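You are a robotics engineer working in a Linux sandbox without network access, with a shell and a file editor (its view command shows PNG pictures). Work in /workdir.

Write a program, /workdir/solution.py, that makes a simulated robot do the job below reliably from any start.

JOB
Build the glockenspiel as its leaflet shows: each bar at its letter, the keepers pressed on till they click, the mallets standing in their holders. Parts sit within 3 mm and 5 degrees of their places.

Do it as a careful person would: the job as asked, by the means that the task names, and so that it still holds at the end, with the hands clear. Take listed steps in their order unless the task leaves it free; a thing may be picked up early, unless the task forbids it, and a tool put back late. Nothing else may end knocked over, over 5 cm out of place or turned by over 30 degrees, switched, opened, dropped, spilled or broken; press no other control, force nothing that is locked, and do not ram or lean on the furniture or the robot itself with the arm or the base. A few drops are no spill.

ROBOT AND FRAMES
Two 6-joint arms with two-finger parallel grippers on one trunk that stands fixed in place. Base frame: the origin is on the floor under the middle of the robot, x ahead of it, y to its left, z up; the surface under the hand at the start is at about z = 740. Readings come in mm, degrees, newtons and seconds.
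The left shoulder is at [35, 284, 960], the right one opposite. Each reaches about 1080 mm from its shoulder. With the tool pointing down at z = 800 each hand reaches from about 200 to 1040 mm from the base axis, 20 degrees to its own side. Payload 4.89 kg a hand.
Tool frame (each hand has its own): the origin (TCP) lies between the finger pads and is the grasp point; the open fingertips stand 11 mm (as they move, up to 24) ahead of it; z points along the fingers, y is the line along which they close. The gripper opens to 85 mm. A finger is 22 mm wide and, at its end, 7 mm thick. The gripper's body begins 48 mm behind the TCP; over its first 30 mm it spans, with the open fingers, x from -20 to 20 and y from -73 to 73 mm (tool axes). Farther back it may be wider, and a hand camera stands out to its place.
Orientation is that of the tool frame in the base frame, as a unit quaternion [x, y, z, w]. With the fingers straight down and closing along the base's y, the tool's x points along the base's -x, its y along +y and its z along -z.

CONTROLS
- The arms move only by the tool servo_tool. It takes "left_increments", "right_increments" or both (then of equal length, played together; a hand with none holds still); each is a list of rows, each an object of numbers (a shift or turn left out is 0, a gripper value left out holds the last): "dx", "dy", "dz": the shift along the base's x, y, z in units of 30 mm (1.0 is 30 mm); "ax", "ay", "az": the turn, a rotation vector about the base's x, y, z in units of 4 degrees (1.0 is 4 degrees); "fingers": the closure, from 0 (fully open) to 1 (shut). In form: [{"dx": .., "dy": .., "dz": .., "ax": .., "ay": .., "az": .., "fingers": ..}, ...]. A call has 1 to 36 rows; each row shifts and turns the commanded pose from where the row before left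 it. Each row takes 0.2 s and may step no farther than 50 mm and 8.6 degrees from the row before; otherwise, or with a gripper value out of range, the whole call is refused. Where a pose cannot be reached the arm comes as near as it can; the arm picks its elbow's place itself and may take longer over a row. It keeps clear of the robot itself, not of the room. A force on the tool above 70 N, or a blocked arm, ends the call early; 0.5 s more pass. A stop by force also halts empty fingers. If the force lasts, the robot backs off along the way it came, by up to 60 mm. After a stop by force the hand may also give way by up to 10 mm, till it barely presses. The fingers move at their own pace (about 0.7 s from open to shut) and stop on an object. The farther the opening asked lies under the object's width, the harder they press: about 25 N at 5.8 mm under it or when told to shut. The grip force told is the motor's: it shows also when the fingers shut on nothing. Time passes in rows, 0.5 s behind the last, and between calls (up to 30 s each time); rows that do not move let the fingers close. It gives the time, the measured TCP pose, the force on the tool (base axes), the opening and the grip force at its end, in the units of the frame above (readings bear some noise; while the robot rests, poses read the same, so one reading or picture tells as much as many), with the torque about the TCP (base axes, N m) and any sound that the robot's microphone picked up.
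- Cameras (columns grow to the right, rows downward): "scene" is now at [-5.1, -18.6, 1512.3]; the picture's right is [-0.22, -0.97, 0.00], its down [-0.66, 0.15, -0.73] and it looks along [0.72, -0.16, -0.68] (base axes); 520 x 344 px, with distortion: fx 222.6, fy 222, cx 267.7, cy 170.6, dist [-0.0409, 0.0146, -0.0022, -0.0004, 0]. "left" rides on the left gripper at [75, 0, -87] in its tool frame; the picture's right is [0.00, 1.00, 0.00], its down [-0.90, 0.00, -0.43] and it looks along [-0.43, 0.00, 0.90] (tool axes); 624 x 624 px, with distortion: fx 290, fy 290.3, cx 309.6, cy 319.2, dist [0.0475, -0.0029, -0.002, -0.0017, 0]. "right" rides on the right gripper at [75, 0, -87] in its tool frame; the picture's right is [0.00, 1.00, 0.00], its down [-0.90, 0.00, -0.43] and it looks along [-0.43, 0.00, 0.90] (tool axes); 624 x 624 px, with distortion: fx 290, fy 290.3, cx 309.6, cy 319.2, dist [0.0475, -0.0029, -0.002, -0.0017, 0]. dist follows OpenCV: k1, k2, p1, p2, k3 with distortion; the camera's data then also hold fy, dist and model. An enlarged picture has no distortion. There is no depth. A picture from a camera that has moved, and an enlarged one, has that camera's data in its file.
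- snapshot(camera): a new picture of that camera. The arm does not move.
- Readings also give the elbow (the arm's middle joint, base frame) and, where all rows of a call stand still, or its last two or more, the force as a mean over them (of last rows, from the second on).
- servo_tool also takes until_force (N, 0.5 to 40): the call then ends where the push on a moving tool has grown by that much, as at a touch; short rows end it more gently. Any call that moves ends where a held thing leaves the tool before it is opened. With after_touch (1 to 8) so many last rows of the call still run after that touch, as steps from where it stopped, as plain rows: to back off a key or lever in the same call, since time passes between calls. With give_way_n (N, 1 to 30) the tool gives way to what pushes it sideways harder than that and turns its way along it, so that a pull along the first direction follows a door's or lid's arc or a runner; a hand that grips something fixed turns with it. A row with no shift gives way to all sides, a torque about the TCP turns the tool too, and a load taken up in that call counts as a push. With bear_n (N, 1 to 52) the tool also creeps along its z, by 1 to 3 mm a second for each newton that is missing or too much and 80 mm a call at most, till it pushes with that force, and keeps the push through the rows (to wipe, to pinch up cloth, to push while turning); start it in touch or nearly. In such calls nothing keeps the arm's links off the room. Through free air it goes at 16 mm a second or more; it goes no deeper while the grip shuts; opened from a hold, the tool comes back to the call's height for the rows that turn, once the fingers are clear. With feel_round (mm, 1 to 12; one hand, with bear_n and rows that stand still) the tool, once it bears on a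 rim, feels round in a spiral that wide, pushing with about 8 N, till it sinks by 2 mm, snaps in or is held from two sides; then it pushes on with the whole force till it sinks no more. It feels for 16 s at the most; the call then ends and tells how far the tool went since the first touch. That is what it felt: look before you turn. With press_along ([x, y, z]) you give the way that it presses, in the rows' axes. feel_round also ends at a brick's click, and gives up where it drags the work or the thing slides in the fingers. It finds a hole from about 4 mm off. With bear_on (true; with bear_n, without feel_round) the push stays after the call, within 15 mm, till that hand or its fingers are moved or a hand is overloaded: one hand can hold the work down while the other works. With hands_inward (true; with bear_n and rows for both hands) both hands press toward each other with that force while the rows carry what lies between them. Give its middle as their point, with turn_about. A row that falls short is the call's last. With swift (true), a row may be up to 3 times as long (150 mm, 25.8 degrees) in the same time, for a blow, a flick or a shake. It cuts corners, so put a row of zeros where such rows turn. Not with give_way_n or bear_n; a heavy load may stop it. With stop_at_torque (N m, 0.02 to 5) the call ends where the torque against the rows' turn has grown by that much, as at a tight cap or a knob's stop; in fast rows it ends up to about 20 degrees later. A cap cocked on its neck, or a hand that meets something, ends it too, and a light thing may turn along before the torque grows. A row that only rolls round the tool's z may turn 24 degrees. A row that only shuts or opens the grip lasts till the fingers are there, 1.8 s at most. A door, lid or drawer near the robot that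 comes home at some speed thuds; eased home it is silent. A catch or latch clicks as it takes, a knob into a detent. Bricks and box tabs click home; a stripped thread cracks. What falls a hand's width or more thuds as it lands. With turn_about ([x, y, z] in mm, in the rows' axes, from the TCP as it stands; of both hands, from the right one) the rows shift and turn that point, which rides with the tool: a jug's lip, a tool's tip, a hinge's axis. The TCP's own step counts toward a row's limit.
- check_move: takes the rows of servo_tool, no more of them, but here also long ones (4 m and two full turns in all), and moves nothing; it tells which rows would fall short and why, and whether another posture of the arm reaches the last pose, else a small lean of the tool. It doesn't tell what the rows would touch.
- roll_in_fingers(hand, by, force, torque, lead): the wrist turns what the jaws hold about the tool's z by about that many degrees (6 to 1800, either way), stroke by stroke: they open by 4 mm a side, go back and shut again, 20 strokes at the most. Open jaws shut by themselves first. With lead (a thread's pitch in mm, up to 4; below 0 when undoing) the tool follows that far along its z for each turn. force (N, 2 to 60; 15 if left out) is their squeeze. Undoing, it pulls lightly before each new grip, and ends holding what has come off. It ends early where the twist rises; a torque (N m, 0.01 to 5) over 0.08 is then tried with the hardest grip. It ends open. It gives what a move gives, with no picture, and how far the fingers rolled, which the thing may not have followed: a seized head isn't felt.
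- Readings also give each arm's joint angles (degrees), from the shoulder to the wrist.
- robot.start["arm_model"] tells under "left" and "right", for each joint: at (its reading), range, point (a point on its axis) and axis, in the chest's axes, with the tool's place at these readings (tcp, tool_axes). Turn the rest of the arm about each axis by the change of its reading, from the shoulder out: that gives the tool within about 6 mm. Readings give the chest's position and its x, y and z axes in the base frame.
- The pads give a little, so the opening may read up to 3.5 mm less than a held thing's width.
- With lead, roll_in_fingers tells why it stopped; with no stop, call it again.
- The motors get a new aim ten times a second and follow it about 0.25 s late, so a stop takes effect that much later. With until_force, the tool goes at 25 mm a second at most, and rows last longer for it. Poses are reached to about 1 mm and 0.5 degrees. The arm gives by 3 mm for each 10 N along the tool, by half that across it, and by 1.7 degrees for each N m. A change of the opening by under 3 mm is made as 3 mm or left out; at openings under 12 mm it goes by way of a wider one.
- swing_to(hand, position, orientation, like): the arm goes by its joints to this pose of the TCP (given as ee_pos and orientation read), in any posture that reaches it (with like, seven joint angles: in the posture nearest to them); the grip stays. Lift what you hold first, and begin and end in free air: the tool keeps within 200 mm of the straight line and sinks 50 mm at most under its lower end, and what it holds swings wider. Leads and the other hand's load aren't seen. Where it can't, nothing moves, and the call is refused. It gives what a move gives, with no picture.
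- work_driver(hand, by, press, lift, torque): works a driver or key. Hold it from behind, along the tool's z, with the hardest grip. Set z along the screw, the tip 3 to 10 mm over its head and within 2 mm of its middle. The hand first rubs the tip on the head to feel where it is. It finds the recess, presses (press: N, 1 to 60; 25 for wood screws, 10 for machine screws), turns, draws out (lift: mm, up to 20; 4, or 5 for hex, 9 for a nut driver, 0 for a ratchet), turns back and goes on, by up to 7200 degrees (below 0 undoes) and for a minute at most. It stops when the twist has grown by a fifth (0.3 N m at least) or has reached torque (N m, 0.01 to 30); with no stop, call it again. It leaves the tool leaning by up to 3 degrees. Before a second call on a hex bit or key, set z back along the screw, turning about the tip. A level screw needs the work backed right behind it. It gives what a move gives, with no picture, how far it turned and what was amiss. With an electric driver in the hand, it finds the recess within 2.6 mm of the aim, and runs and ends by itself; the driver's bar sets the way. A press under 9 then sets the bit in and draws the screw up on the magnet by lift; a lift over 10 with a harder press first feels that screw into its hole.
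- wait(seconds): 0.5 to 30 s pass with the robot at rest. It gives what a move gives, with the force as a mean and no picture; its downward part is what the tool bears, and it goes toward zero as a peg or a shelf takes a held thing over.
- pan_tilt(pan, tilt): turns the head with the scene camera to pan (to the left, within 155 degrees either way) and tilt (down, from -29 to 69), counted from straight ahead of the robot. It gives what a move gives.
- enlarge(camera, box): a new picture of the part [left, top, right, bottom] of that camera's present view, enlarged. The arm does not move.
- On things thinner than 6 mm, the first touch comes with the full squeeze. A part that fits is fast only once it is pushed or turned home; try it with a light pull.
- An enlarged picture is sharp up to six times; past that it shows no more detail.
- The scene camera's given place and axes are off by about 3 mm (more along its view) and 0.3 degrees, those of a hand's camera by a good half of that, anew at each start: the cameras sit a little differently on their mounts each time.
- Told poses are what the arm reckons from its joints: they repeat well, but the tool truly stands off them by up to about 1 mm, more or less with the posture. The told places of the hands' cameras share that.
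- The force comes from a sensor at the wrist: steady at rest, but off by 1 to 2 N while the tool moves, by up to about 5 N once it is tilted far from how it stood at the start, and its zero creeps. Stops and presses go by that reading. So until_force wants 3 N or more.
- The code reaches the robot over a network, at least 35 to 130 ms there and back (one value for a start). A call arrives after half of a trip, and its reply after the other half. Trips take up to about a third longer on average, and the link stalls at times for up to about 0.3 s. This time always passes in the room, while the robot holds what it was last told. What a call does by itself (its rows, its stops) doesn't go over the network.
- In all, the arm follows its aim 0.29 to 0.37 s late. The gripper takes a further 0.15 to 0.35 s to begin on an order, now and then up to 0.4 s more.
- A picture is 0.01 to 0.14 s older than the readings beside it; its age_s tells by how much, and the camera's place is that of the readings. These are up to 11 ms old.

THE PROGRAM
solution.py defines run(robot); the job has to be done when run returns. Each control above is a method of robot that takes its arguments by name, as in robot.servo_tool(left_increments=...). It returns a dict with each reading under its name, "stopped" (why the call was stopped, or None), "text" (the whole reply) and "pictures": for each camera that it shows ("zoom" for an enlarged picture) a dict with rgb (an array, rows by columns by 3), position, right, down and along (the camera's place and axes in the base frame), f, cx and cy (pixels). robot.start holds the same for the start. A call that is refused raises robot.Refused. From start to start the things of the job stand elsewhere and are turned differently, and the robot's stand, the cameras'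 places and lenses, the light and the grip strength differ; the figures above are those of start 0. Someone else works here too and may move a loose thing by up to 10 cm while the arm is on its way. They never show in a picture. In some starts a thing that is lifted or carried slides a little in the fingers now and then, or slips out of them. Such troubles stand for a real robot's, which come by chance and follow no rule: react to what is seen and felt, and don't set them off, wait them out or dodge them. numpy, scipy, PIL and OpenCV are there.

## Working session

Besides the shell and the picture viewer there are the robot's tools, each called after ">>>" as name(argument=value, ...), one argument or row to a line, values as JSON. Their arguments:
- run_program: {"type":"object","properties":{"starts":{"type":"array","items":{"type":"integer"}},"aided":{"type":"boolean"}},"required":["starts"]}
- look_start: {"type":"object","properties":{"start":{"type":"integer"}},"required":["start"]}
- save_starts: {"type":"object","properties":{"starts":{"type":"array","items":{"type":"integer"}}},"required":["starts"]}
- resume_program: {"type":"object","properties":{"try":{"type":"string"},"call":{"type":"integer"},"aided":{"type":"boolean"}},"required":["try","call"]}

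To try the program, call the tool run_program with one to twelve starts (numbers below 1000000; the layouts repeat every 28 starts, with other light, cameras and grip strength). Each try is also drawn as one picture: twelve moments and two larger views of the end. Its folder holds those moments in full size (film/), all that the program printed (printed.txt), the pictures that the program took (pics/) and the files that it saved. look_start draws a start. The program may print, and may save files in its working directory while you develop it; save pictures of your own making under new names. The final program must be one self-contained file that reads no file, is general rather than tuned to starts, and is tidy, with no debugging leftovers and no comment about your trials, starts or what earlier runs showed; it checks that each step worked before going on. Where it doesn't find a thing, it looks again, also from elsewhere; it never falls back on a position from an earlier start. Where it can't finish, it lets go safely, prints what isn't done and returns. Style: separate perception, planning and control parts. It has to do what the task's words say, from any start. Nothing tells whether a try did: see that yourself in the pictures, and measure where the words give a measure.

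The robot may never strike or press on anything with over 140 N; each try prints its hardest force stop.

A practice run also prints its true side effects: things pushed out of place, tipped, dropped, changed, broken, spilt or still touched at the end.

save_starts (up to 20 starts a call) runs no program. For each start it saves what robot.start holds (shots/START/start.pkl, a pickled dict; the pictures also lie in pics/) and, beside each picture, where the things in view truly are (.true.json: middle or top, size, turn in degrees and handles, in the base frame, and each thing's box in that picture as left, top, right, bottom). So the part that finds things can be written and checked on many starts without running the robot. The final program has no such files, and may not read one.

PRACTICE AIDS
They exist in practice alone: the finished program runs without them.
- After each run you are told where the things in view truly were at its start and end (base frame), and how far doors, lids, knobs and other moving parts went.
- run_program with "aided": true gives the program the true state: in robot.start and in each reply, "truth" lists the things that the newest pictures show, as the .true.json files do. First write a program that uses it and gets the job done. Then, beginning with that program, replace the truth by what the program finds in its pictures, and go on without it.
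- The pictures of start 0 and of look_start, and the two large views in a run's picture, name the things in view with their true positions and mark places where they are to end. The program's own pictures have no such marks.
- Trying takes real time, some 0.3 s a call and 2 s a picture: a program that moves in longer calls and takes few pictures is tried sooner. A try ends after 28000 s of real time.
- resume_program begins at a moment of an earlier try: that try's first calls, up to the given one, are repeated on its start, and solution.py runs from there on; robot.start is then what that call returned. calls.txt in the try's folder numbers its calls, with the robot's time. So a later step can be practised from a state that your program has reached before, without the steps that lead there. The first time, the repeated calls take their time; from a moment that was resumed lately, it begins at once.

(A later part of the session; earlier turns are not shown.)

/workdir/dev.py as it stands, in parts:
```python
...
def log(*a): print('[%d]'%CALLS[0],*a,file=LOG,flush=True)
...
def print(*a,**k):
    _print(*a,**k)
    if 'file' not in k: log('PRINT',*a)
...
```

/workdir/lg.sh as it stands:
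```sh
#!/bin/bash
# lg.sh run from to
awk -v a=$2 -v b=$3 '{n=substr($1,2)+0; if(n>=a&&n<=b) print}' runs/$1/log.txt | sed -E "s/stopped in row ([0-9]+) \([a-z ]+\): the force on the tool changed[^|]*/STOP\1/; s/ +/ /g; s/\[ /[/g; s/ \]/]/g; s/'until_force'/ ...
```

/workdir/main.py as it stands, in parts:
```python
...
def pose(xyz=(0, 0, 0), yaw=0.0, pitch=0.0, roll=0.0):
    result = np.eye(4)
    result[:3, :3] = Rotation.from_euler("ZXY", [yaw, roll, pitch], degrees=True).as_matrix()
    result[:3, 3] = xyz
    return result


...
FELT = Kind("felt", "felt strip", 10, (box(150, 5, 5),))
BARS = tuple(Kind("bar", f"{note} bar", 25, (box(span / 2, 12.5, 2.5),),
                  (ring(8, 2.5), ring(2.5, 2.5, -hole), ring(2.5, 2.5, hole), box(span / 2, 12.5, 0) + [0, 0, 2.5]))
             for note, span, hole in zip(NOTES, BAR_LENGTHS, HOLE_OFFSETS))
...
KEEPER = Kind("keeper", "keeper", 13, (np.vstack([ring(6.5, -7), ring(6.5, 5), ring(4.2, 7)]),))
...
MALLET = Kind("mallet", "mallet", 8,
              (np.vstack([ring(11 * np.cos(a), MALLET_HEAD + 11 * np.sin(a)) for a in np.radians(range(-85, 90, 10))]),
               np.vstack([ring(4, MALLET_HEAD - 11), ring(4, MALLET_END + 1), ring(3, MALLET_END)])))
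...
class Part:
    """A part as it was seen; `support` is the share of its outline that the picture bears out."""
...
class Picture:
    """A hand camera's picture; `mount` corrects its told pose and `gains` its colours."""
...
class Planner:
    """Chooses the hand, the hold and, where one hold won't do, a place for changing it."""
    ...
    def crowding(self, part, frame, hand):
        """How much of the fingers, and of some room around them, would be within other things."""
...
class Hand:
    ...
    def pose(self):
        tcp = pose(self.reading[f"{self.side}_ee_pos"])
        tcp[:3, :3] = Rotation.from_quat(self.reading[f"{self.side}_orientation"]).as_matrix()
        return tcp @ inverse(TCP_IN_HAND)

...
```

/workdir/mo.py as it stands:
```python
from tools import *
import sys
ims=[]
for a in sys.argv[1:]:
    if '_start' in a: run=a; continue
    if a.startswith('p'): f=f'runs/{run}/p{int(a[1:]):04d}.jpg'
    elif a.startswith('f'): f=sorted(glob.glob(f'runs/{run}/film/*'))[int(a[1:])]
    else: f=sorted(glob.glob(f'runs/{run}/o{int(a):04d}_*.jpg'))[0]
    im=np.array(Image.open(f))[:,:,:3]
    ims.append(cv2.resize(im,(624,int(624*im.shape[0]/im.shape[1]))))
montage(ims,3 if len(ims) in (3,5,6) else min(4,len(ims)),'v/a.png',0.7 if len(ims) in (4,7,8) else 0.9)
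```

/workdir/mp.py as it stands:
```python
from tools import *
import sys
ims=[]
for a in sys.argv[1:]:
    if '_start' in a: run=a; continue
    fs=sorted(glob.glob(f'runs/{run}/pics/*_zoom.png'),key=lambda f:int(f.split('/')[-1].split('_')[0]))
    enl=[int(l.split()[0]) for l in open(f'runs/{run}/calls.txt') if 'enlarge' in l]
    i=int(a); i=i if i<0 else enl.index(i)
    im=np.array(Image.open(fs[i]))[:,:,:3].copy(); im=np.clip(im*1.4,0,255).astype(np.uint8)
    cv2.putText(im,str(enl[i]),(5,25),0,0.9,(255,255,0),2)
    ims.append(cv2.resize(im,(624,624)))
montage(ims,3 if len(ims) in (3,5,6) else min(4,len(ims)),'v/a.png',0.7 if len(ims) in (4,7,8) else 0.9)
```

```bash
cd /workdir && ./lg.sh 062_start122 0 90 220; ls runs/062_start122
```

```text
[2] r 1 {} [659.3 -206.8 282.3 -0.1 0.1 -0.] F [0. 0. -0.3] T [0. 0.1 0.] gap 0.0 32.8 
[15] cal left [0.3 -2.0 0.4 0.0 -0.0 0.0] [1.3 1.3 1.5] [891.9 -96.2 761.5 0.0 0. 0.]
[26] cal right [0.1 -0.6 -1.3 0.0 -0.1 -0.0] [1.3 1.2 1.5] [889.0 -95.9 760.5 -0.0 0. 0.]
[26] SEAT far felt strip t 59.9
[30] fit grounded felt strip s0.7 [-127.6 -18.6 -8.0 89.9 0. -0.] d [-0.5 -0.0 -0.0 -0. 0. 0.0] off 0.5
[30] examine felt strip [-127.1 -19.4 -9.1] s0.7 -> [-127.6 -18.6 -8.0 89.9 0. -0.]
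[30] take right cost 14 [-127.6 -18.6 -7.5 89.9 0. -0.] -> [48.9 0. 25.2 87.2 -0. -10.]
[32] fit take felt strip s0.6 [-127.8 -18.6 -7.7 90.0 -0.0 -0.] d [0. 0.2 0.2 -0. -0.0 0.0] off 0.4
[33] r 15 {uf: 5} [-127.0 -19.2 -7.9 90.2 -0.0 -0.0] F [-0.3 0.2 0.6] T [-0.3 -0.4 0.2] gap 16.8 0.0 
[35] r 1 {} [-127.8 -18.1 -6.9 90.2 -0.0 -0.0] F [0.2 0.1 0.3] T [-0.3 0.1 -0.1] gap 8.0 42.7 
[36] r 4 {uf: 12} [-128.1 -18.3 8.2 90.2 -0.0 -0.0] F [-0.4 0. -0.2] T [0.1 -0.6 -0.1] gap 8.0 42.9 
[37] r 5 {} [-88.9 0.7 68.9 87.2 -0.0 -10.2] F [-0.5 0. 0.3] T [-0.3 -0.6 0.] gap 0.0 34.9 stopped in row 5 (right hand): the held thing left the tool; the commanded pose is now the measured one
[37] PRINT far felt strip: a move was stopped: stopped in row 5 (right hand): the held thing left the tool; the commanded pose is now the measured one
[38] r 1 {} [-89.0 0.6 69.0 87.2 -0.0 -10.2] F [-0.8 0.1 0.3] T [-0.3 -0.9 0.] gap 8.0 0.1 
[41] track True [887.0 -97.6 760.2 -1.1]
[43] fit grounded felt strip s0.8 [-161.8 -20.0 -8. 91.1 0. -0.] d [-0.8 -0.0 -0. -0. 0. 0.0] off 0.8
[43] examine felt strip [-162.3 -21.2 -8.7] s0.8 -> [-161.8 -20.0 -8. 91.1 0. -0.]
[43] take right cost 14 [-161.8 -20.0 -7.5 91.1 0. -0.] -> [48.9 0. 25.2 87.2 -0. -10.]
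[45] fit take felt strip s0.6 [-162.4 -20.1 -7.7 91.1 -0.0 0.] d [0. 0.5 0.2 0. -0.0 0.0] off 0.7
[47] r 16 {uf: 5} [-162.1 -20.5 -7.3 91.3 0.1 0.] F [-0.7 0.2 0.3] T [-0.3 -0.9 0.1] gap 16.8 0.1 
[48] r 1 {} [-162.2 -20.5 -7.3 91.3 0.1 0.] F [-0.4 0.1 0.4] T [-0.2 -0.5 0.1] gap 8.0 41.9 
[49] r 4 {uf: 12} [-162.2 -20.4 8.5 91.3 0.1 0.] F [0. 0. 0.3] T [0. 0.1 -0.1] gap 8.0 42.8 
[51] track False [887.0 -97.6 760.2 -1.1]
[53] track False [887.0 -97.6 760.2 -1.1]
[55] track False [887.0 -97.6 760.2 -1.1]
[57] track False [887.0 -97.6 760.2 -1.1]
[57] PRINT far felt strip: the frame's letters do not show
[59] fit fit_held felt strip s0.4 [-131.7 -19.5 28.2 90.1 -0.4 0.2] d [0. 1.3 0.0 -0.0 -0.1 0.0] off 1.7
[61] r 13 {uf: 3} [-128.1 -20.2 -7.3 90.3 0.0 -0.0] F [-0.3 0.2 0.9] T [1.1 0.4 0.5] gap 8.0 43.1 STOP13
[62] r 1 {} [-128.1 -20.3 -7.4 90.3 0.6 -0.] F [-0.4 0.2 0.7] T [-0.4 -0.5 0.1] gap 16.8 0.0 
[65] track True [886.9 -97.2 760.1 -1.1]
[67] fit grounded felt strip s0.8 [-128.6 -20.5 -8.0 90.3 -0. -0.] d [0.3 -0. -0.0 -0. -0. -0.0] off 0.3
[67] examine felt strip [-129.9 -20.3 -7.9] s1.0 -> [-128.6 -20.5 -8.0 90.3 -0. -0.]
[67] take right cost 15 [-128.6 -20.5 -7.5 90.3 -0. -0.] -> [48.9 0. 25.2 87.2 -0. -10.]
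[69] fit take felt strip s0.6 [-129.3 -20.5 -7.5 90.3 -0.0 0.] d [0. 0.6 0.5 0. -0.0 -0.0] off 0.9
[71] r 15 {uf: 5} [-129.7 -20.6 -7.3 90.6 -0.2 0.2] F [-0.4 -0.1 0.9] T [0.1 -0.7 0.1] gap 16.8 0.0 
[72] r 1 {} [-129.5 -20.6 -7.2 90.6 -0.2 0.0] F [-0.2 0.1 1.2] T [0. -0.6 0.2] gap 8.0 43.1 
[73] r 4 {uf: 12} [-129.6 -20.5 8.9 90.6 -0.2 0.2] F [-0.6 0.2 0.] T [-0.4 -0.6 -0.1] gap 8.0 42.7 
[75] track False [886.9 -97.2 760.1 -1.1]
[77] track False [886.9 -97.2 760.1 -1.1]
[79] track False [886.9 -97.2 760.1 -1.1]
[81] track False [886.9 -97.2 760.1 -1.1]
[81] PRINT far felt strip: the frame's letters do not show
[81] PRINT Not finished: the far felt strip could not be put in.
[81] PRINT Not put in: far felt strip.
[81] PRINT Not put in: near felt strip.
[81] PRINT Not put in: low C bar.
[81] PRINT Not put in: D bar.
[81] PRINT Not put in: E bar.
[81] PRINT Not put in: F bar.
[81] PRINT Not put in: G bar.
[81] PRINT Not put in: A bar.
[81] PRINT Not put in: B bar.
[81] PRINT Not put in: high C bar.
[81] PRINT Not put in: keeper of low C.
[81] PRINT Not put in: keeper of D.
[81] PRINT Not put in: keeper of E.
[81] PRINT Not put in: keeper of F.
[81] PRINT Not put in: keeper of G.
[81] PRINT Not put in: keeper of A.
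[81] PRINT Not put in: keeper of B.
[81] PRINT Not put in: keeper of high C.
[81] PRINT Not put in: far mallet.
[81] PRINT Not put in: near mallet.
[83] fit fit_held felt strip s0.4 [-131.1 -19.8 29.2 90.2 -0.1 -0.0] d [0. 1.2 0.0 -0.0 -0.2 0.3] off 2.3
[85] r 13 {uf: 3} [-128.1 -19.8 -7.0 90.1 -0.2 0.0] F [-0.1 -0.1 0.7] T [0.6 -0.3 0.1] gap 8.0 43.2 STOP13
[86] r 1 {} [-128.1 -19.8 -7.0 90.1 -0.2 0.0] F [0. -0.3 0.4] T [0.5 0. 0.1] gap 16.8 0.1 
calls.txt
film
film.png
log.txt
o0030_grounded.jpg
o0032_take.jpg
o0043_grounded.jpg
o0045_take.jpg
o0059_fit_held.jpg
o0067_grounded.jpg
o0069_take.jpg
o0083_fit_held.jpg
p0004.jpg
p0004.pkl
p0007.jpg
p0007.pkl
p0009.jpg
p0009.pkl
p0011.jpg
p0011.pkl
p0013.jpg
p0013.pkl
p0015.jpg
p0015.pkl
p0018.jpg
p0018.pkl
p0020.jpg
p0020.pkl
p0022.jpg
p0022.pkl
p0024.jpg
p0024.pkl
p0026.jpg
p0026.pkl
p0028.jpg
p0028.pkl
p0030.jpg
p0030.pkl
p0032.jpg
p0032.pkl
p0041.jpg
p0041.pkl
p0043.jpg
p0043.pkl
p0045.jpg
p0045.pkl
p0051.jpg
p0051.pkl
p0053.jpg
p0053.pkl
p0055.jpg
p0055.pkl
p0057.jpg
p0057.pkl
p0059.jpg
p0059.pkl
p0065.jpg
p0065.pkl
p0067.jpg
p0067.pkl
p0069.jpg
p0069.pkl
p0075.jpg
p0075.pkl
p0077.jpg
p0077.pkl
p0079.jpg
p0079.pkl
p0081.jpg
p0081.pkl
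p0083.jpg
p0083.pkl
pics
printed.txt
solution.py
start.pkl
state_26.pkl
```

View /workdir/runs/062_start122/film.png

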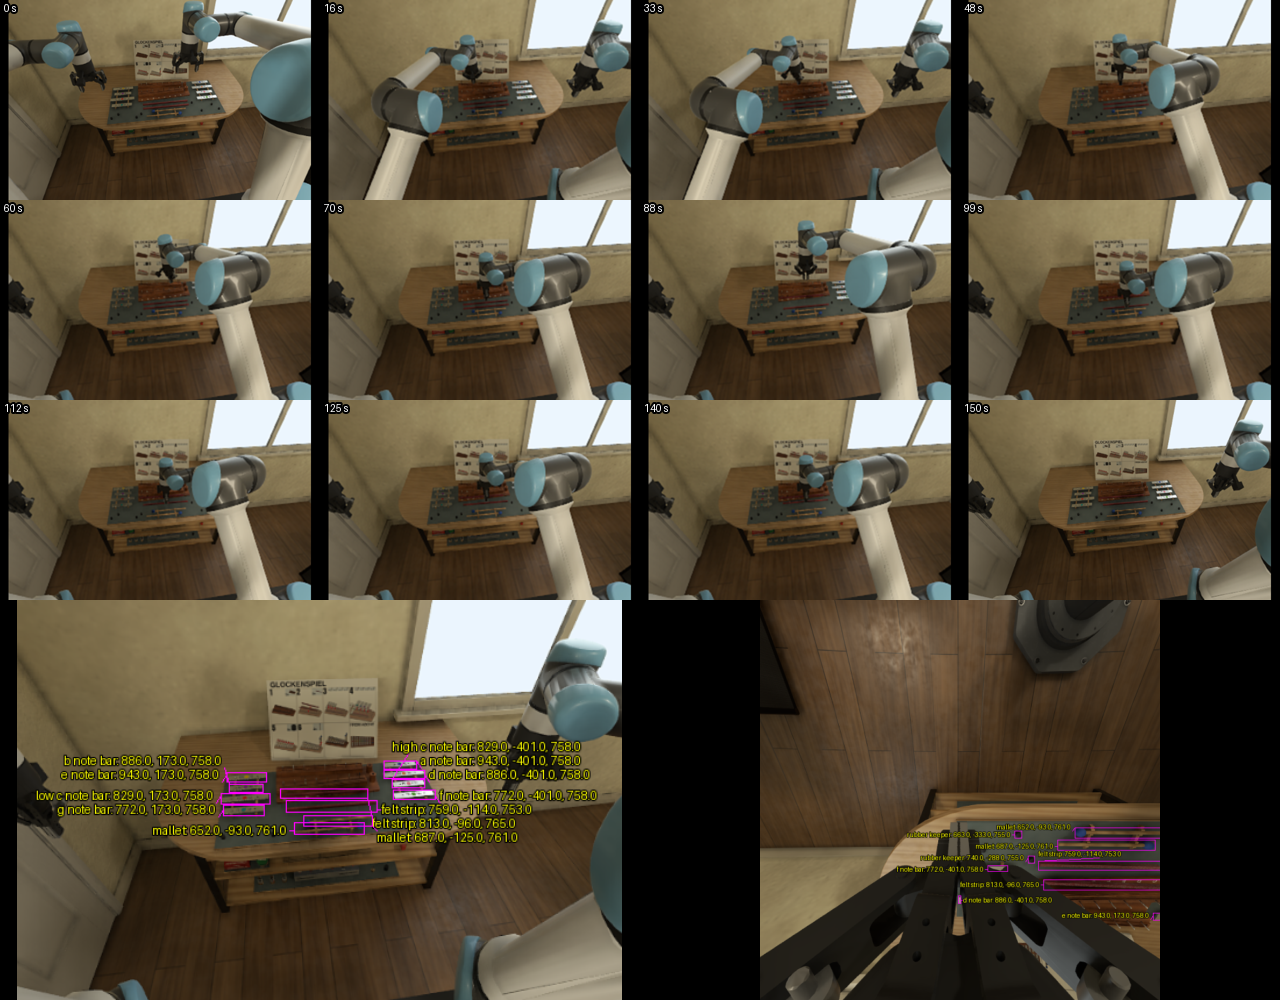

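```bash
cd /workdir && python3 mo.py 062_start122 p41 p51 p53 p65 p28 p43
```

```text
(no output)
```

View /workdir/v/a.png

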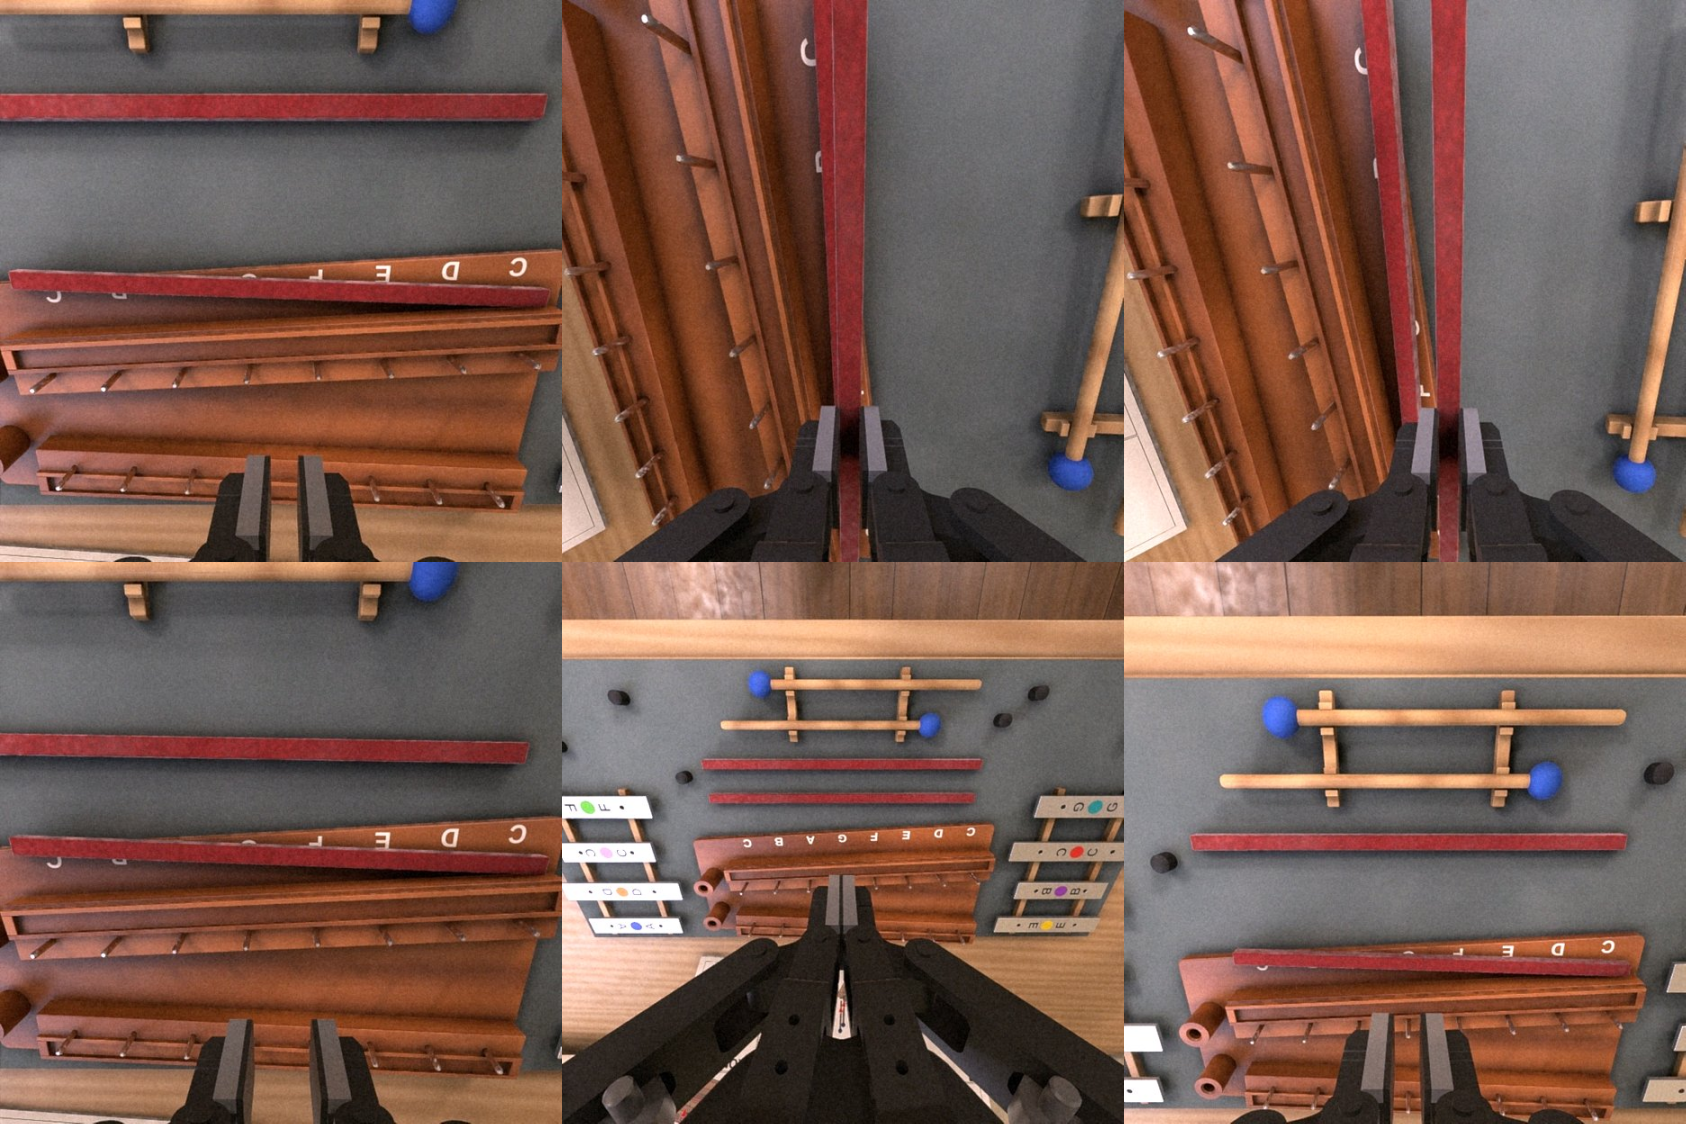

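```bash
cd /workdir && python3 mp.py 061_start122 28 30 32 40 42 47 49 55
```

```text
(no output)
```

View /workdir/v/a.png

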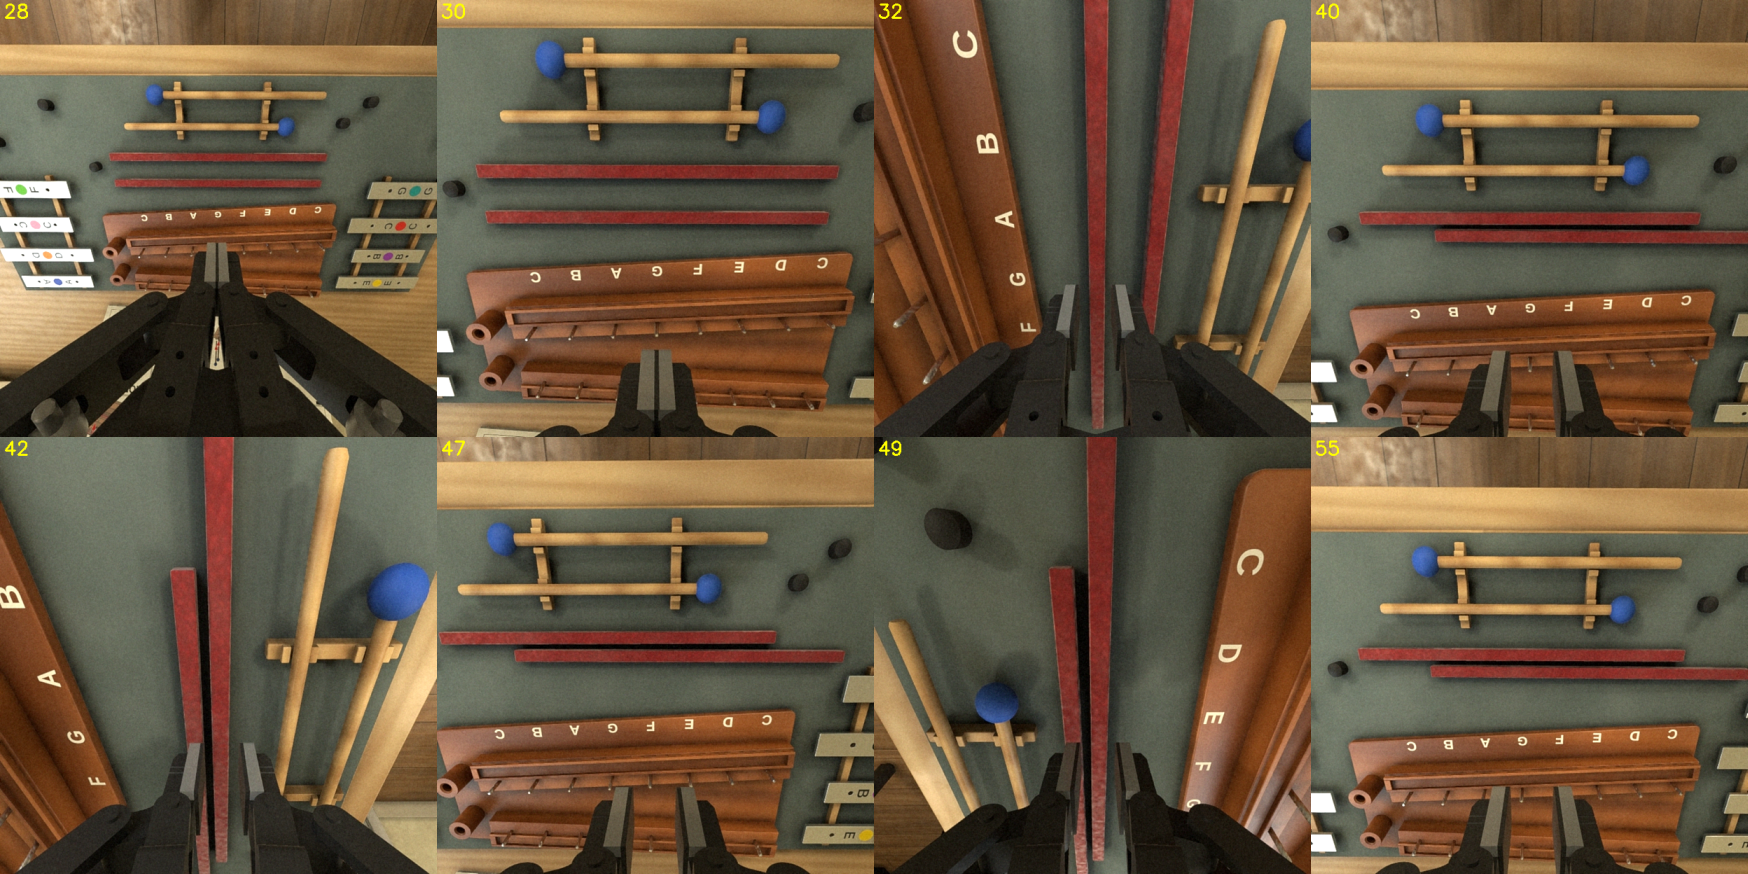

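```bash
cd /workdir && cat tools.py | head -40; cat t26.py | head -40; grep -h " take " runs/049_start104/log.txt | grep -v fit | head -30 | cut -c1-200
```

```text
import pickle, json, numpy as np, cv2, glob, os
from PIL import Image
def montage(imgs, cols, path, scale=1.0):
    imgs=[cv2.resize(np.ascontiguousarray(i),None,fx=scale,fy=scale,interpolation=cv2.INTER_AREA if scale<1 else cv2.INTER_CUBIC) for i in imgs]
    h=max(i.shape[0] for i in imgs); w=max(i.shape[1] for i in imgs)
    rows=(len(imgs)+cols-1)//cols
    M=np.zeros((rows*h,cols*w,3),np.uint8)
    for k,i in enumerate(imgs):
        if i.ndim==2: i=np.dstack([i]*3)
        M[k//cols*h:k//cols*h+i.shape[0],k%cols*w:k%cols*w+i.shape[1]]=i
    Image.fromarray(M).save(path)
def start(s): return pickle.load(open(f'shots/{s}/start.pkl','rb'))
def truth(s):
    out={}
    for c in ('scene','left','right'):
        for t in json.load(open(f'shots/{s}/pics/000_{c}.true.json'))['things']:
            out[(t['name'],tuple(t['centre']))]=t
    return list(out.values())
def loadpic(run,n):
    f=glob.glob(f'{run}/pics/{n:03d}_*.png')[0] if isinstance(n,int) else f'{run}/pics/{n}.png'
    d=json.load(open(f[:-4]+'.json')); d['rgb']=np.array(Image.open(f))[:,:,:3]
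    return d
def proj(p,X):
    X=np.asarray(X,float); d=X-np.array(p['position'])
    z=d@np.array(p['along']); x=d@np.array(p['right'])/z; y=d@np.array(p['down'])/z
    if 'dist' in p:
        k1,k2,p1,p2,k3=p['dist']; r2=x*x+y*y; g=1+k1*r2+k2*r2*r2+k3*r2**3
        x,y=x*g+2*p1*x*y+p2*(r2+2*x*x), y*g+p1*(r2+2*y*y)+2*p2*x*y
    return np.stack([p['f']*x+p['cx'],p.get('fy',p['f'])*y+p['cy']],-1)-0.5
def ortho(p,x0,x1,y0,y1,z,s=4):
    xs=np.arange(x1,x0,-1/s); ys=np.arange(y1,y0,-1/s)
    X=np.stack(np.broadcast_arrays(xs[:,None],ys[None,:],z),-1)
    uv=proj(p,X).astype(np.float32)
    return cv2.remap(p['rgb'],uv[...,0],uv[...,1],cv2.INTER_CUBIC)
def ray(p,uv):
    uv=np.asarray(uv,float)+0.5
    x=(uv[...,0]-p['cx'])/p['f']; y=(uv[...,1]-p['cy'])/p.get('fy',p['f'])
    if 'dist' in p:
        q=cv2.undistortPoints(np.stack([x,y],-1).reshape(-1,1,2),np.eye(3),np.array(p['dist'],float)).reshape(x.shape+(2,)); x,y=q[...,0],q[...,1]
    d=x[...,None]*np.array(p['right'])+y[...,None]*np.array(p['down'])+np.array(p['along'])
import glob,re,numpy as np
for d in sorted(glob.glob('runs/041_*')+glob.glob('runs/049_*')):
    seat=None; out=[]
    for l in open(d+'/log.txt'):
        if 'SEAT' in l:
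            if out: print(d[5:],seat[:4],home,' '.join(out[:8]),len(out))
            out=[]; seat=l.split('SEAT ')[1]
        if seat and 'felt' in seat:
            nums=[np.array(x.split(),float) for x in re.findall(r'\[([-\d. e]+)\]',l)]
            if '  take' in l and 'cost' in l: home='%s x%.1f z%.1f p%.0f r%.0f'%(l.split()[2][0],nums[-1][0],*nums[-1][[2,4,5]]); hz=nums[-1][2]; hx=nums[-1][0]
            if "'until_force': 7" in l:
                out.append('(%.1f %.1f F%.1f)'%(nums[1][0]-hx,nums[1][2]+0.3*nums[2][2]-hz,nums[2][2]))
[30]   take right cost 14 [-127.59  -15.15   -7.5   -90.02   -0.      0.  ] -> [ 48.91   0.    25.28 -92.78   0.    10.  ]
[180]   take right cost 14 [-128.81  -15.39   -7.58  -90.13   -0.      0.  ] -> [ 48.91   0.    25.28 -92.78   0.    10.  ]
[205]   take right cost 4 [-164.76  -17.73   -7.55  -89.99   -0.      0.  ] -> [-49.     0.    24.5  -87.22   0.     0.  ]
[229]   take left cost 8 [-61.73 268.21  -6.53 -90.12 -10.     0.  ] -> [ -0.  133.   27.5  -0.  -10.    0. ]
[262]   take right cost 8 [  -4.64 -306.     -6.51  -89.87  -10.      0.  ] -> [  0.   95.   27.5  -0.  -10.    0. ]
[284]   take left cost 18 [ 52.15 267.96  -6.33  89.84 -10.   -10.  ] -> [  0.   57.   27.5  -0.  -10.  -10. ]
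[311]   take right cost 5 [-118.79 -306.42   -6.58  -90.04   -0.      0.  ] -> [ 0.  19.  27.5 -0.   0.   0. ]
[332]   take right cost 8 [-117.2   267.64   -6.42   89.63  -10.     -0.  ] -> [ -0.  -19.   27.5  -0.  -10.    0. ]
[355]   take right cost 14 [  50.63 -307.72   -6.68   89.8     0.     -5.  ] -> [ -0.  -57.   27.5  -0.    0.   -5. ]
[378]   take left cost 11 [ -2.51 266.89  -6.41  89.57   0.    -0.  ] -> [-116.21  267.45   -6.44   89.78    0.09   -0.01]
[398]   take right cost 8 [-115.6   267.71   -6.33   89.84  -10.     -0.  ] -> [  0.  -95.   27.5  -0.  -10.    0. ]
[421]   take right cost 4 [ -62.78 -306.84   -6.5   -90.26   -0.      0.  ] -> [   0.  -133.    27.5    0.     0.     0. ]
[446]   take left cost 6 [-177.23  282.39   -7.63    0.5   -15.     -0.  ] -> [ 46.56 133.    39.55  -0.   -15.     0.  ]
[466]   take right cost 9 [-148.1   207.61   -6.73   14.99  -20.      0.  ] -> [ 44.77  95.83  40.46  15.   -20.     0.  ]
[473]   take right cost 8 [-235.15  255.01   -6.73   -0.22  -20.     -0.  ] -> [ 44.88  95.    40.46  -0.   -20.     0.  ]
[490]   take left cost 30 [-238.92  331.6    -4.99  -90.99  -30.     -0.  ] -> [ 41.74  52.84  42.2  -60.   -30.     0.  ]
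[513]   take right cost 4 [-197.15  176.03   -8.58   -0.21  -10.      0.  ] -> [ 39.82  19.    38.61  -0.   -10.     0.  ]
[534]   take right cost 4 [-203.52 -173.96   -8.58    0.02  -10.      0.  ] -> [ 37.68 -19.    38.61  -0.   -10.     0.  ]
[567]   take right cost 4 [-187.84 -293.77   -8.58   -0.47  -10.     -0.  ] -> [ 35.65 -57.    38.61  -0.   -10.     0.  ]
[586]   take right cost 0 [-224.06 -277.06  -10.48   -0.9     0.     -0.  ] -> [ 32.14 -95.    36.7    0.    -0.     0.  ]
[602]   take right cost 2 [-224.49 -362.86  -10.48  -60.07    0.     -0.  ] -> [  31.23 -133.     36.7   -60.      0.      0.  ]
[621]   take right cost 23 [-237.95  -18.97   -3.3   -90.09   40.77   -0.  ] -> [  25.06 -180.7   129.43   -0.    -50.      0.  ]
[654]   take right cost 23 [-202.62   -9.03   -2.21   89.75   40.17   -0.  ] -> [ -26.94 -180.7   129.43   -0.    -50.      0.  ]
```

```bash
cd /workdir && cat > t27.py <<'E'
import glob,re,pickle,collections,numpy as np
from PIL import Image
from main import *
def load(d,n):
    told,cam,focal,mid,gains,frame,hp=pickle.load(open(f'{d}/p{n:04d}.pkl','rb'))
    p=Picture.__new__(Picture); p.rgb=(np.array(Image.open(f'{d}/p{n:04d}.jpg'))/1.2).astype(np.float32)
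    p.told,p.camera,p.focal,p.middle,p.distortion=told,cam,focal,mid,np.zeros(5)
    return p,frame,hp
KN={k.name:k for k in (FELT,*BARS,KEEPER,MALLET)}
if __name__=='__main__':
    out=collections.defaultdict(list)
    for d in sorted(glob.glob('runs/049_*')+glob.glob('runs/041_*')):
        last=None
        for l in open(d+'/log.txt'):
            nums=[np.array(x.split(),float) for x in re.findall(r'\[([-\d. e]+)\]',l)]
            if ' examine ' in l and 'None' not in l:
                last=(int(nums[0][0]),KN[l.split('examine ')[1].split(' [')[0]],nums[-1])
            if '  take' in l and 'cost' in l and last:
                n,kind,v=last; p,frame,_=load(d,n)
                part=Part(kind,frame@pose(v[:3],*v[3:]),1,p); h=nums[1]
                c=Planner([],[],[]).crowding(part,frame,frame@pose(h[:3],*h[3:]))
                out[kind.family].append(c)
                if c>15: print(d,n,kind.name,c,v,h)
    for k,v in out.items(): print(k,len(v),np.percentile(v,(50,80,90,95,99,100)))
E
python3 t27.py
```

```text
runs/041_start29 122 E bar 29 [ 52.77 268.22  -2.53  90.01   0.    -0.  ] [ 55.27 268.22  -6.53 -89.99 -25.     0.  ]
runs/041_start33 452 keeper 26 [-1.8854e+02 -3.7865e+02 -5.9800e+00  2.1000e-01  0.0000e+00  0.0000e+00] [-188.55 -374.65   -5.84   90.21  -25.      0.  ]
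runs/041_start35 124 E bar 29 [ 52.3  268.39  -2.6   90.01   0.    -0.  ] [ 54.8  268.39  -6.6  -89.99 -25.     0.  ]
runs/041_start36 347 B bar 18 [-119.66   78.99  -10.55   94.79   -0.     -0.  ] [-125.37  117.23  -12.82  -85.21    0.      0.  ]
runs/041_start37 314 keeper 32 [-2.2681e+02  3.4250e+02 -5.9900e+00 -2.6000e-01  0.0000e+00  0.0000e+00] [-226.79  347.3    -4.99   89.74  -30.      0.  ]
runs/049_start101 182 E bar 20 [-146.45  209.4   -10.76  115.53    0.     -0.  ] [-146.45  209.4    -8.08  -64.47  -25.      0.  ]
runs/049_start111 322 keeper 70 [-2.4082e+02  3.4906e+02 -5.9900e+00 -1.2000e-01  0.0000e+00  0.0000e+00] [-2.3602e+02  3.4905e+02 -4.9900e+00 -1.2000e-01 -3.0000e+01  0.0000e+00]
felt 50 [ 0.    5.2   7.   10.55 13.02 14.  ]
bar 230 [ 0.    1.    5.    6.   19.42 29.  ]
keeper 205 [ 0.    0.    0.    0.   25.52 70.  ]
mallet 48 [0.   0.   0.   0.65 1.   1.  ]
```

```bash
cd /workdir && cat runs/061_start114/printed.txt; tail -95 runs/061_start114/calls.txt | awk '{printf "%s:%s%s ", $1, $2, substr($4,1,1)}'; echo; ./lg.sh 049_start104 618 690 200
```

```text
B bar: a move was stopped: stopped in row 5 (left hand): the held thing left the tool; the commanded pose is now the measured one
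keeper of G: a move was stopped: stopped in row 8 (right hand): the held thing left the tool; the commanded pose is now the measured one
keeper of high C: the keeper is no longer where it was
The glockenspiel is built.
505:937.6s 506:937.7e 507:941.6s 508:942.9s 509:944.4s 510:945.8s 511:947.5s 512:947.6e 513:947.7e 514:949.2s 515:950.3s 516:951.4s 517:955.1s 518:956.8s 519:958.9s 520:960.0s 521:962.7s 522:962.8e 523:965.6s 524:965.7e 525:974.0s 526:974.1e 527:975.2s 528:978.9s 529:979.9s 530:981.2s 531:982.7s 532:984.4s 533:992.4s 534:993.8s 535:993.9e 536:995.0s 537:996.1s 538:997.3s 539:997.3e 540:997.4e 541:998.6s 542:1000.1s 543:1001.1s 544:1009.0s 545:1010.3s 546:1011.4s 547:1014.2s 548:1014.3e 549:1014.4e 550:1017.3s 551:1017.4e 552:1019.9s 553:1020.0e 554:1023.0s 555:1023.0e 556:1024.3s 557:1024.3e 558:1032.2s 559:1032.2e 560:1033.3s 561:1037.0s 562:1038.5s 563:1040.0s 564:1041.3s 565:1049.2s 566:1050.3s 567:1050.3e 568:1051.5s 569:1052.5s 570:1057.3s 571:1057.4e 572:1057.5e 573:1058.7s 574:1060.0s 575:1061.0s 576:1069.0s 577:1070.2s 578:1071.5s 579:1075.0s 580:1075.1e 581:1075.2e 582:1076.5s 583:1077.5s 584:1077.6e 585:1077.7e 586:1082.1s 587:1083.3s 588:1085.2s 589:1087.6s 590:1089.7s 591:1090.8s 592:1092.9s 593:1094.4s 594:1098.7s 595:1098.7e 596:1098.8e 597:1100.1s 598:1101.2s 599:1105.7s 
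[621] examine mallet [-239.2 -21.0 -2.3] s0.4 -> [-237.9 -21.5 -0.2 -90.0 90.7 -0.]
[621] take right cost 23 [-237.9 -18.9 -3.3 -90.0 40.7 -0.] -> [25.0 -180.7 129.4 -0. -50. 0.]
[623] fit take mallet s0.5 [-237.5 -21.7 -0.5 -90.1 90.6 -0.] d [0.2 0.4 0.1 0.1 -0.1 0.] off 0.8
[625] r 15 {uf: 5} [-238.2 -18.9 -3.3 -90.1 40.8 0.0] F [-0.8 -1.2 1.3] T [0.5 -0.9 -0.5] gap 14.8 0.0 
[627] r 1 {} [-237.4 -19.0 -3.6 -90.2 40.8 -0.1] F [-2.2 -1.1 1.] T [0.7 -0.6 -0.6] gap 7.5 30.8 
[628] r 4 {uf: 12} [-236.9 -18.9 12.4 -90.1 40.8 0.0] F [-1.2 -1.2 -0.2] T [1.7 -1.2 -1.] gap 7.5 30.5 
[631] track True [891.0 -93.2 760.6 0.3]
[634] r 27 {uf: 3} [-56.6 -180.4 128.7 -0.3 -49.6 -0.] F [-1.1 -0.1 0.] T [0.2 -2.6 1.2] gap 7.5 31.4 STOP21
[635] track True [891.0 -93.3 760.5 0.3]
[636] fit end s0.7 [-59.8 -179.7 132. -0.2 -0.8 -0.0] d [0.0 0.5 0. 0.0 -0.9 0.] tip [-57.8 -179.8 0.0]
[641] r 36 {uf: 4} [24.6 -181.3 128.7 -0.3 -49.0 0.1] F [-0.6 0.3 0.3] T [-0.3 -2.4 0.9] gap 7.5 30.9 STOP36
[642] r 1 {} [24.6 -181.4 128.7 -0.3 -49.0 0.1] F [-1.3 -0.2 -0.5] T [0.1 -2. 1.3] gap 14.8 0.0 
[645] track True [890.9 -93.4 760.7 0.4]
[646] head [-5.5 -0.4 0.]
[646] SEAT near mallet t 1159.9
[654] examine mallet [-202.5 -6.1 -0.5] s0.8 -> [-202.6 -6.4 0.8 89.7 90.1 -0.]
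[654] take right cost 23 [-202.6 -9.0 -2.2 89.7 40.1 -0.] -> [-26.9 -180.7 129.4 -0. -50. 0.]
[656] fit take mallet s0.6 [-202.9 -6.5 0.3 89.8 90.0 -0.] d [0.4 0.3 -0.1 -0.0 -0.0 0.] off 0.5
[660] r 15 {uf: 5} [-202.7 -8.9 -2.3 89.5 39.8 -0.0] F [0.2 0.8 0.3] T [-0.8 0.2 0.2] gap 14.8 0.0 
[661] r 1 {} [-202.8 -8.9 -2.3 89.5 39.8 -0.0] F [0. 0.6 0.2] T [-0.8 0.2 0.3] gap 7.5 30.7 
[662] r 4 {uf: 12} [-202.4 -8.8 14. 89.5 39.8 -0.0] F [0.2 0.5 -0.7] T [-1.3 0.2 0.] gap 7.5 30.5 
[665] track True [890.8 -93.5 760.4 0.3]
[668] r 27 {uf: 3} [-57.2 -181.1 129.7 0.0 -50.3 0.5] F [-0.9 -0.2 0.3] T [0. -2.3 1.1] gap 7.5 30.8 STOP20
[669] track True [891.0 -93.0 760.6 0.4]
[670] fit end s0.7 [-60.1 -180.9 132.0 0.0 -0.6 0.5] d [0.0 0.7 0. 0.2 -0.5 0.] tip [-58.5 -179.7 0.0]
[675] r 36 {uf: 4} [-27.5 -181.6 129.4 0. -49.5 0.3] F [-0.7 0.2 0.6] T [-0.4 -2.1 0.7] gap 7.5 30.6 STOP36
[676] r 1 {} [-27.5 -181.6 129.4 0. -49.5 0.3] F [-0.9 0.2 -0.7] T [-0.2 -1.9 0.8] gap 14.8 0.0 
[679] track True [891.1 -93.1 760.8 0.4]
[680] head [6.1 -3.5 0.]
[681] r 1 {} [-17.1 -130.8 250.4 -0.4 0.1 -0.1] F [-0.5 -0.1 0.7] T [-0.1 -0.8 0.1] gap 0.0 25.0 
[683] track True [891.1 -93.3 761.0 0.4]
[684] head [-6.3 -2.2 0.]
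[684] head [6.3 -3.7 0.]
[684] ease [-30. -180.7 207.] [6.3 -3.7 0.]
[690] r 1 {} [-29.1 -180.4 230.8 59.3 -0.2 -0.0] F [-0.5 0.2 -0.3] T [-0.3 -0.6 0.1] gap 0.0 25.1 
```

```bash
cd /workdir && python3 mp.py 061_start114 526 535 539 540 549 567 571 572
```

```text
(no output)
```

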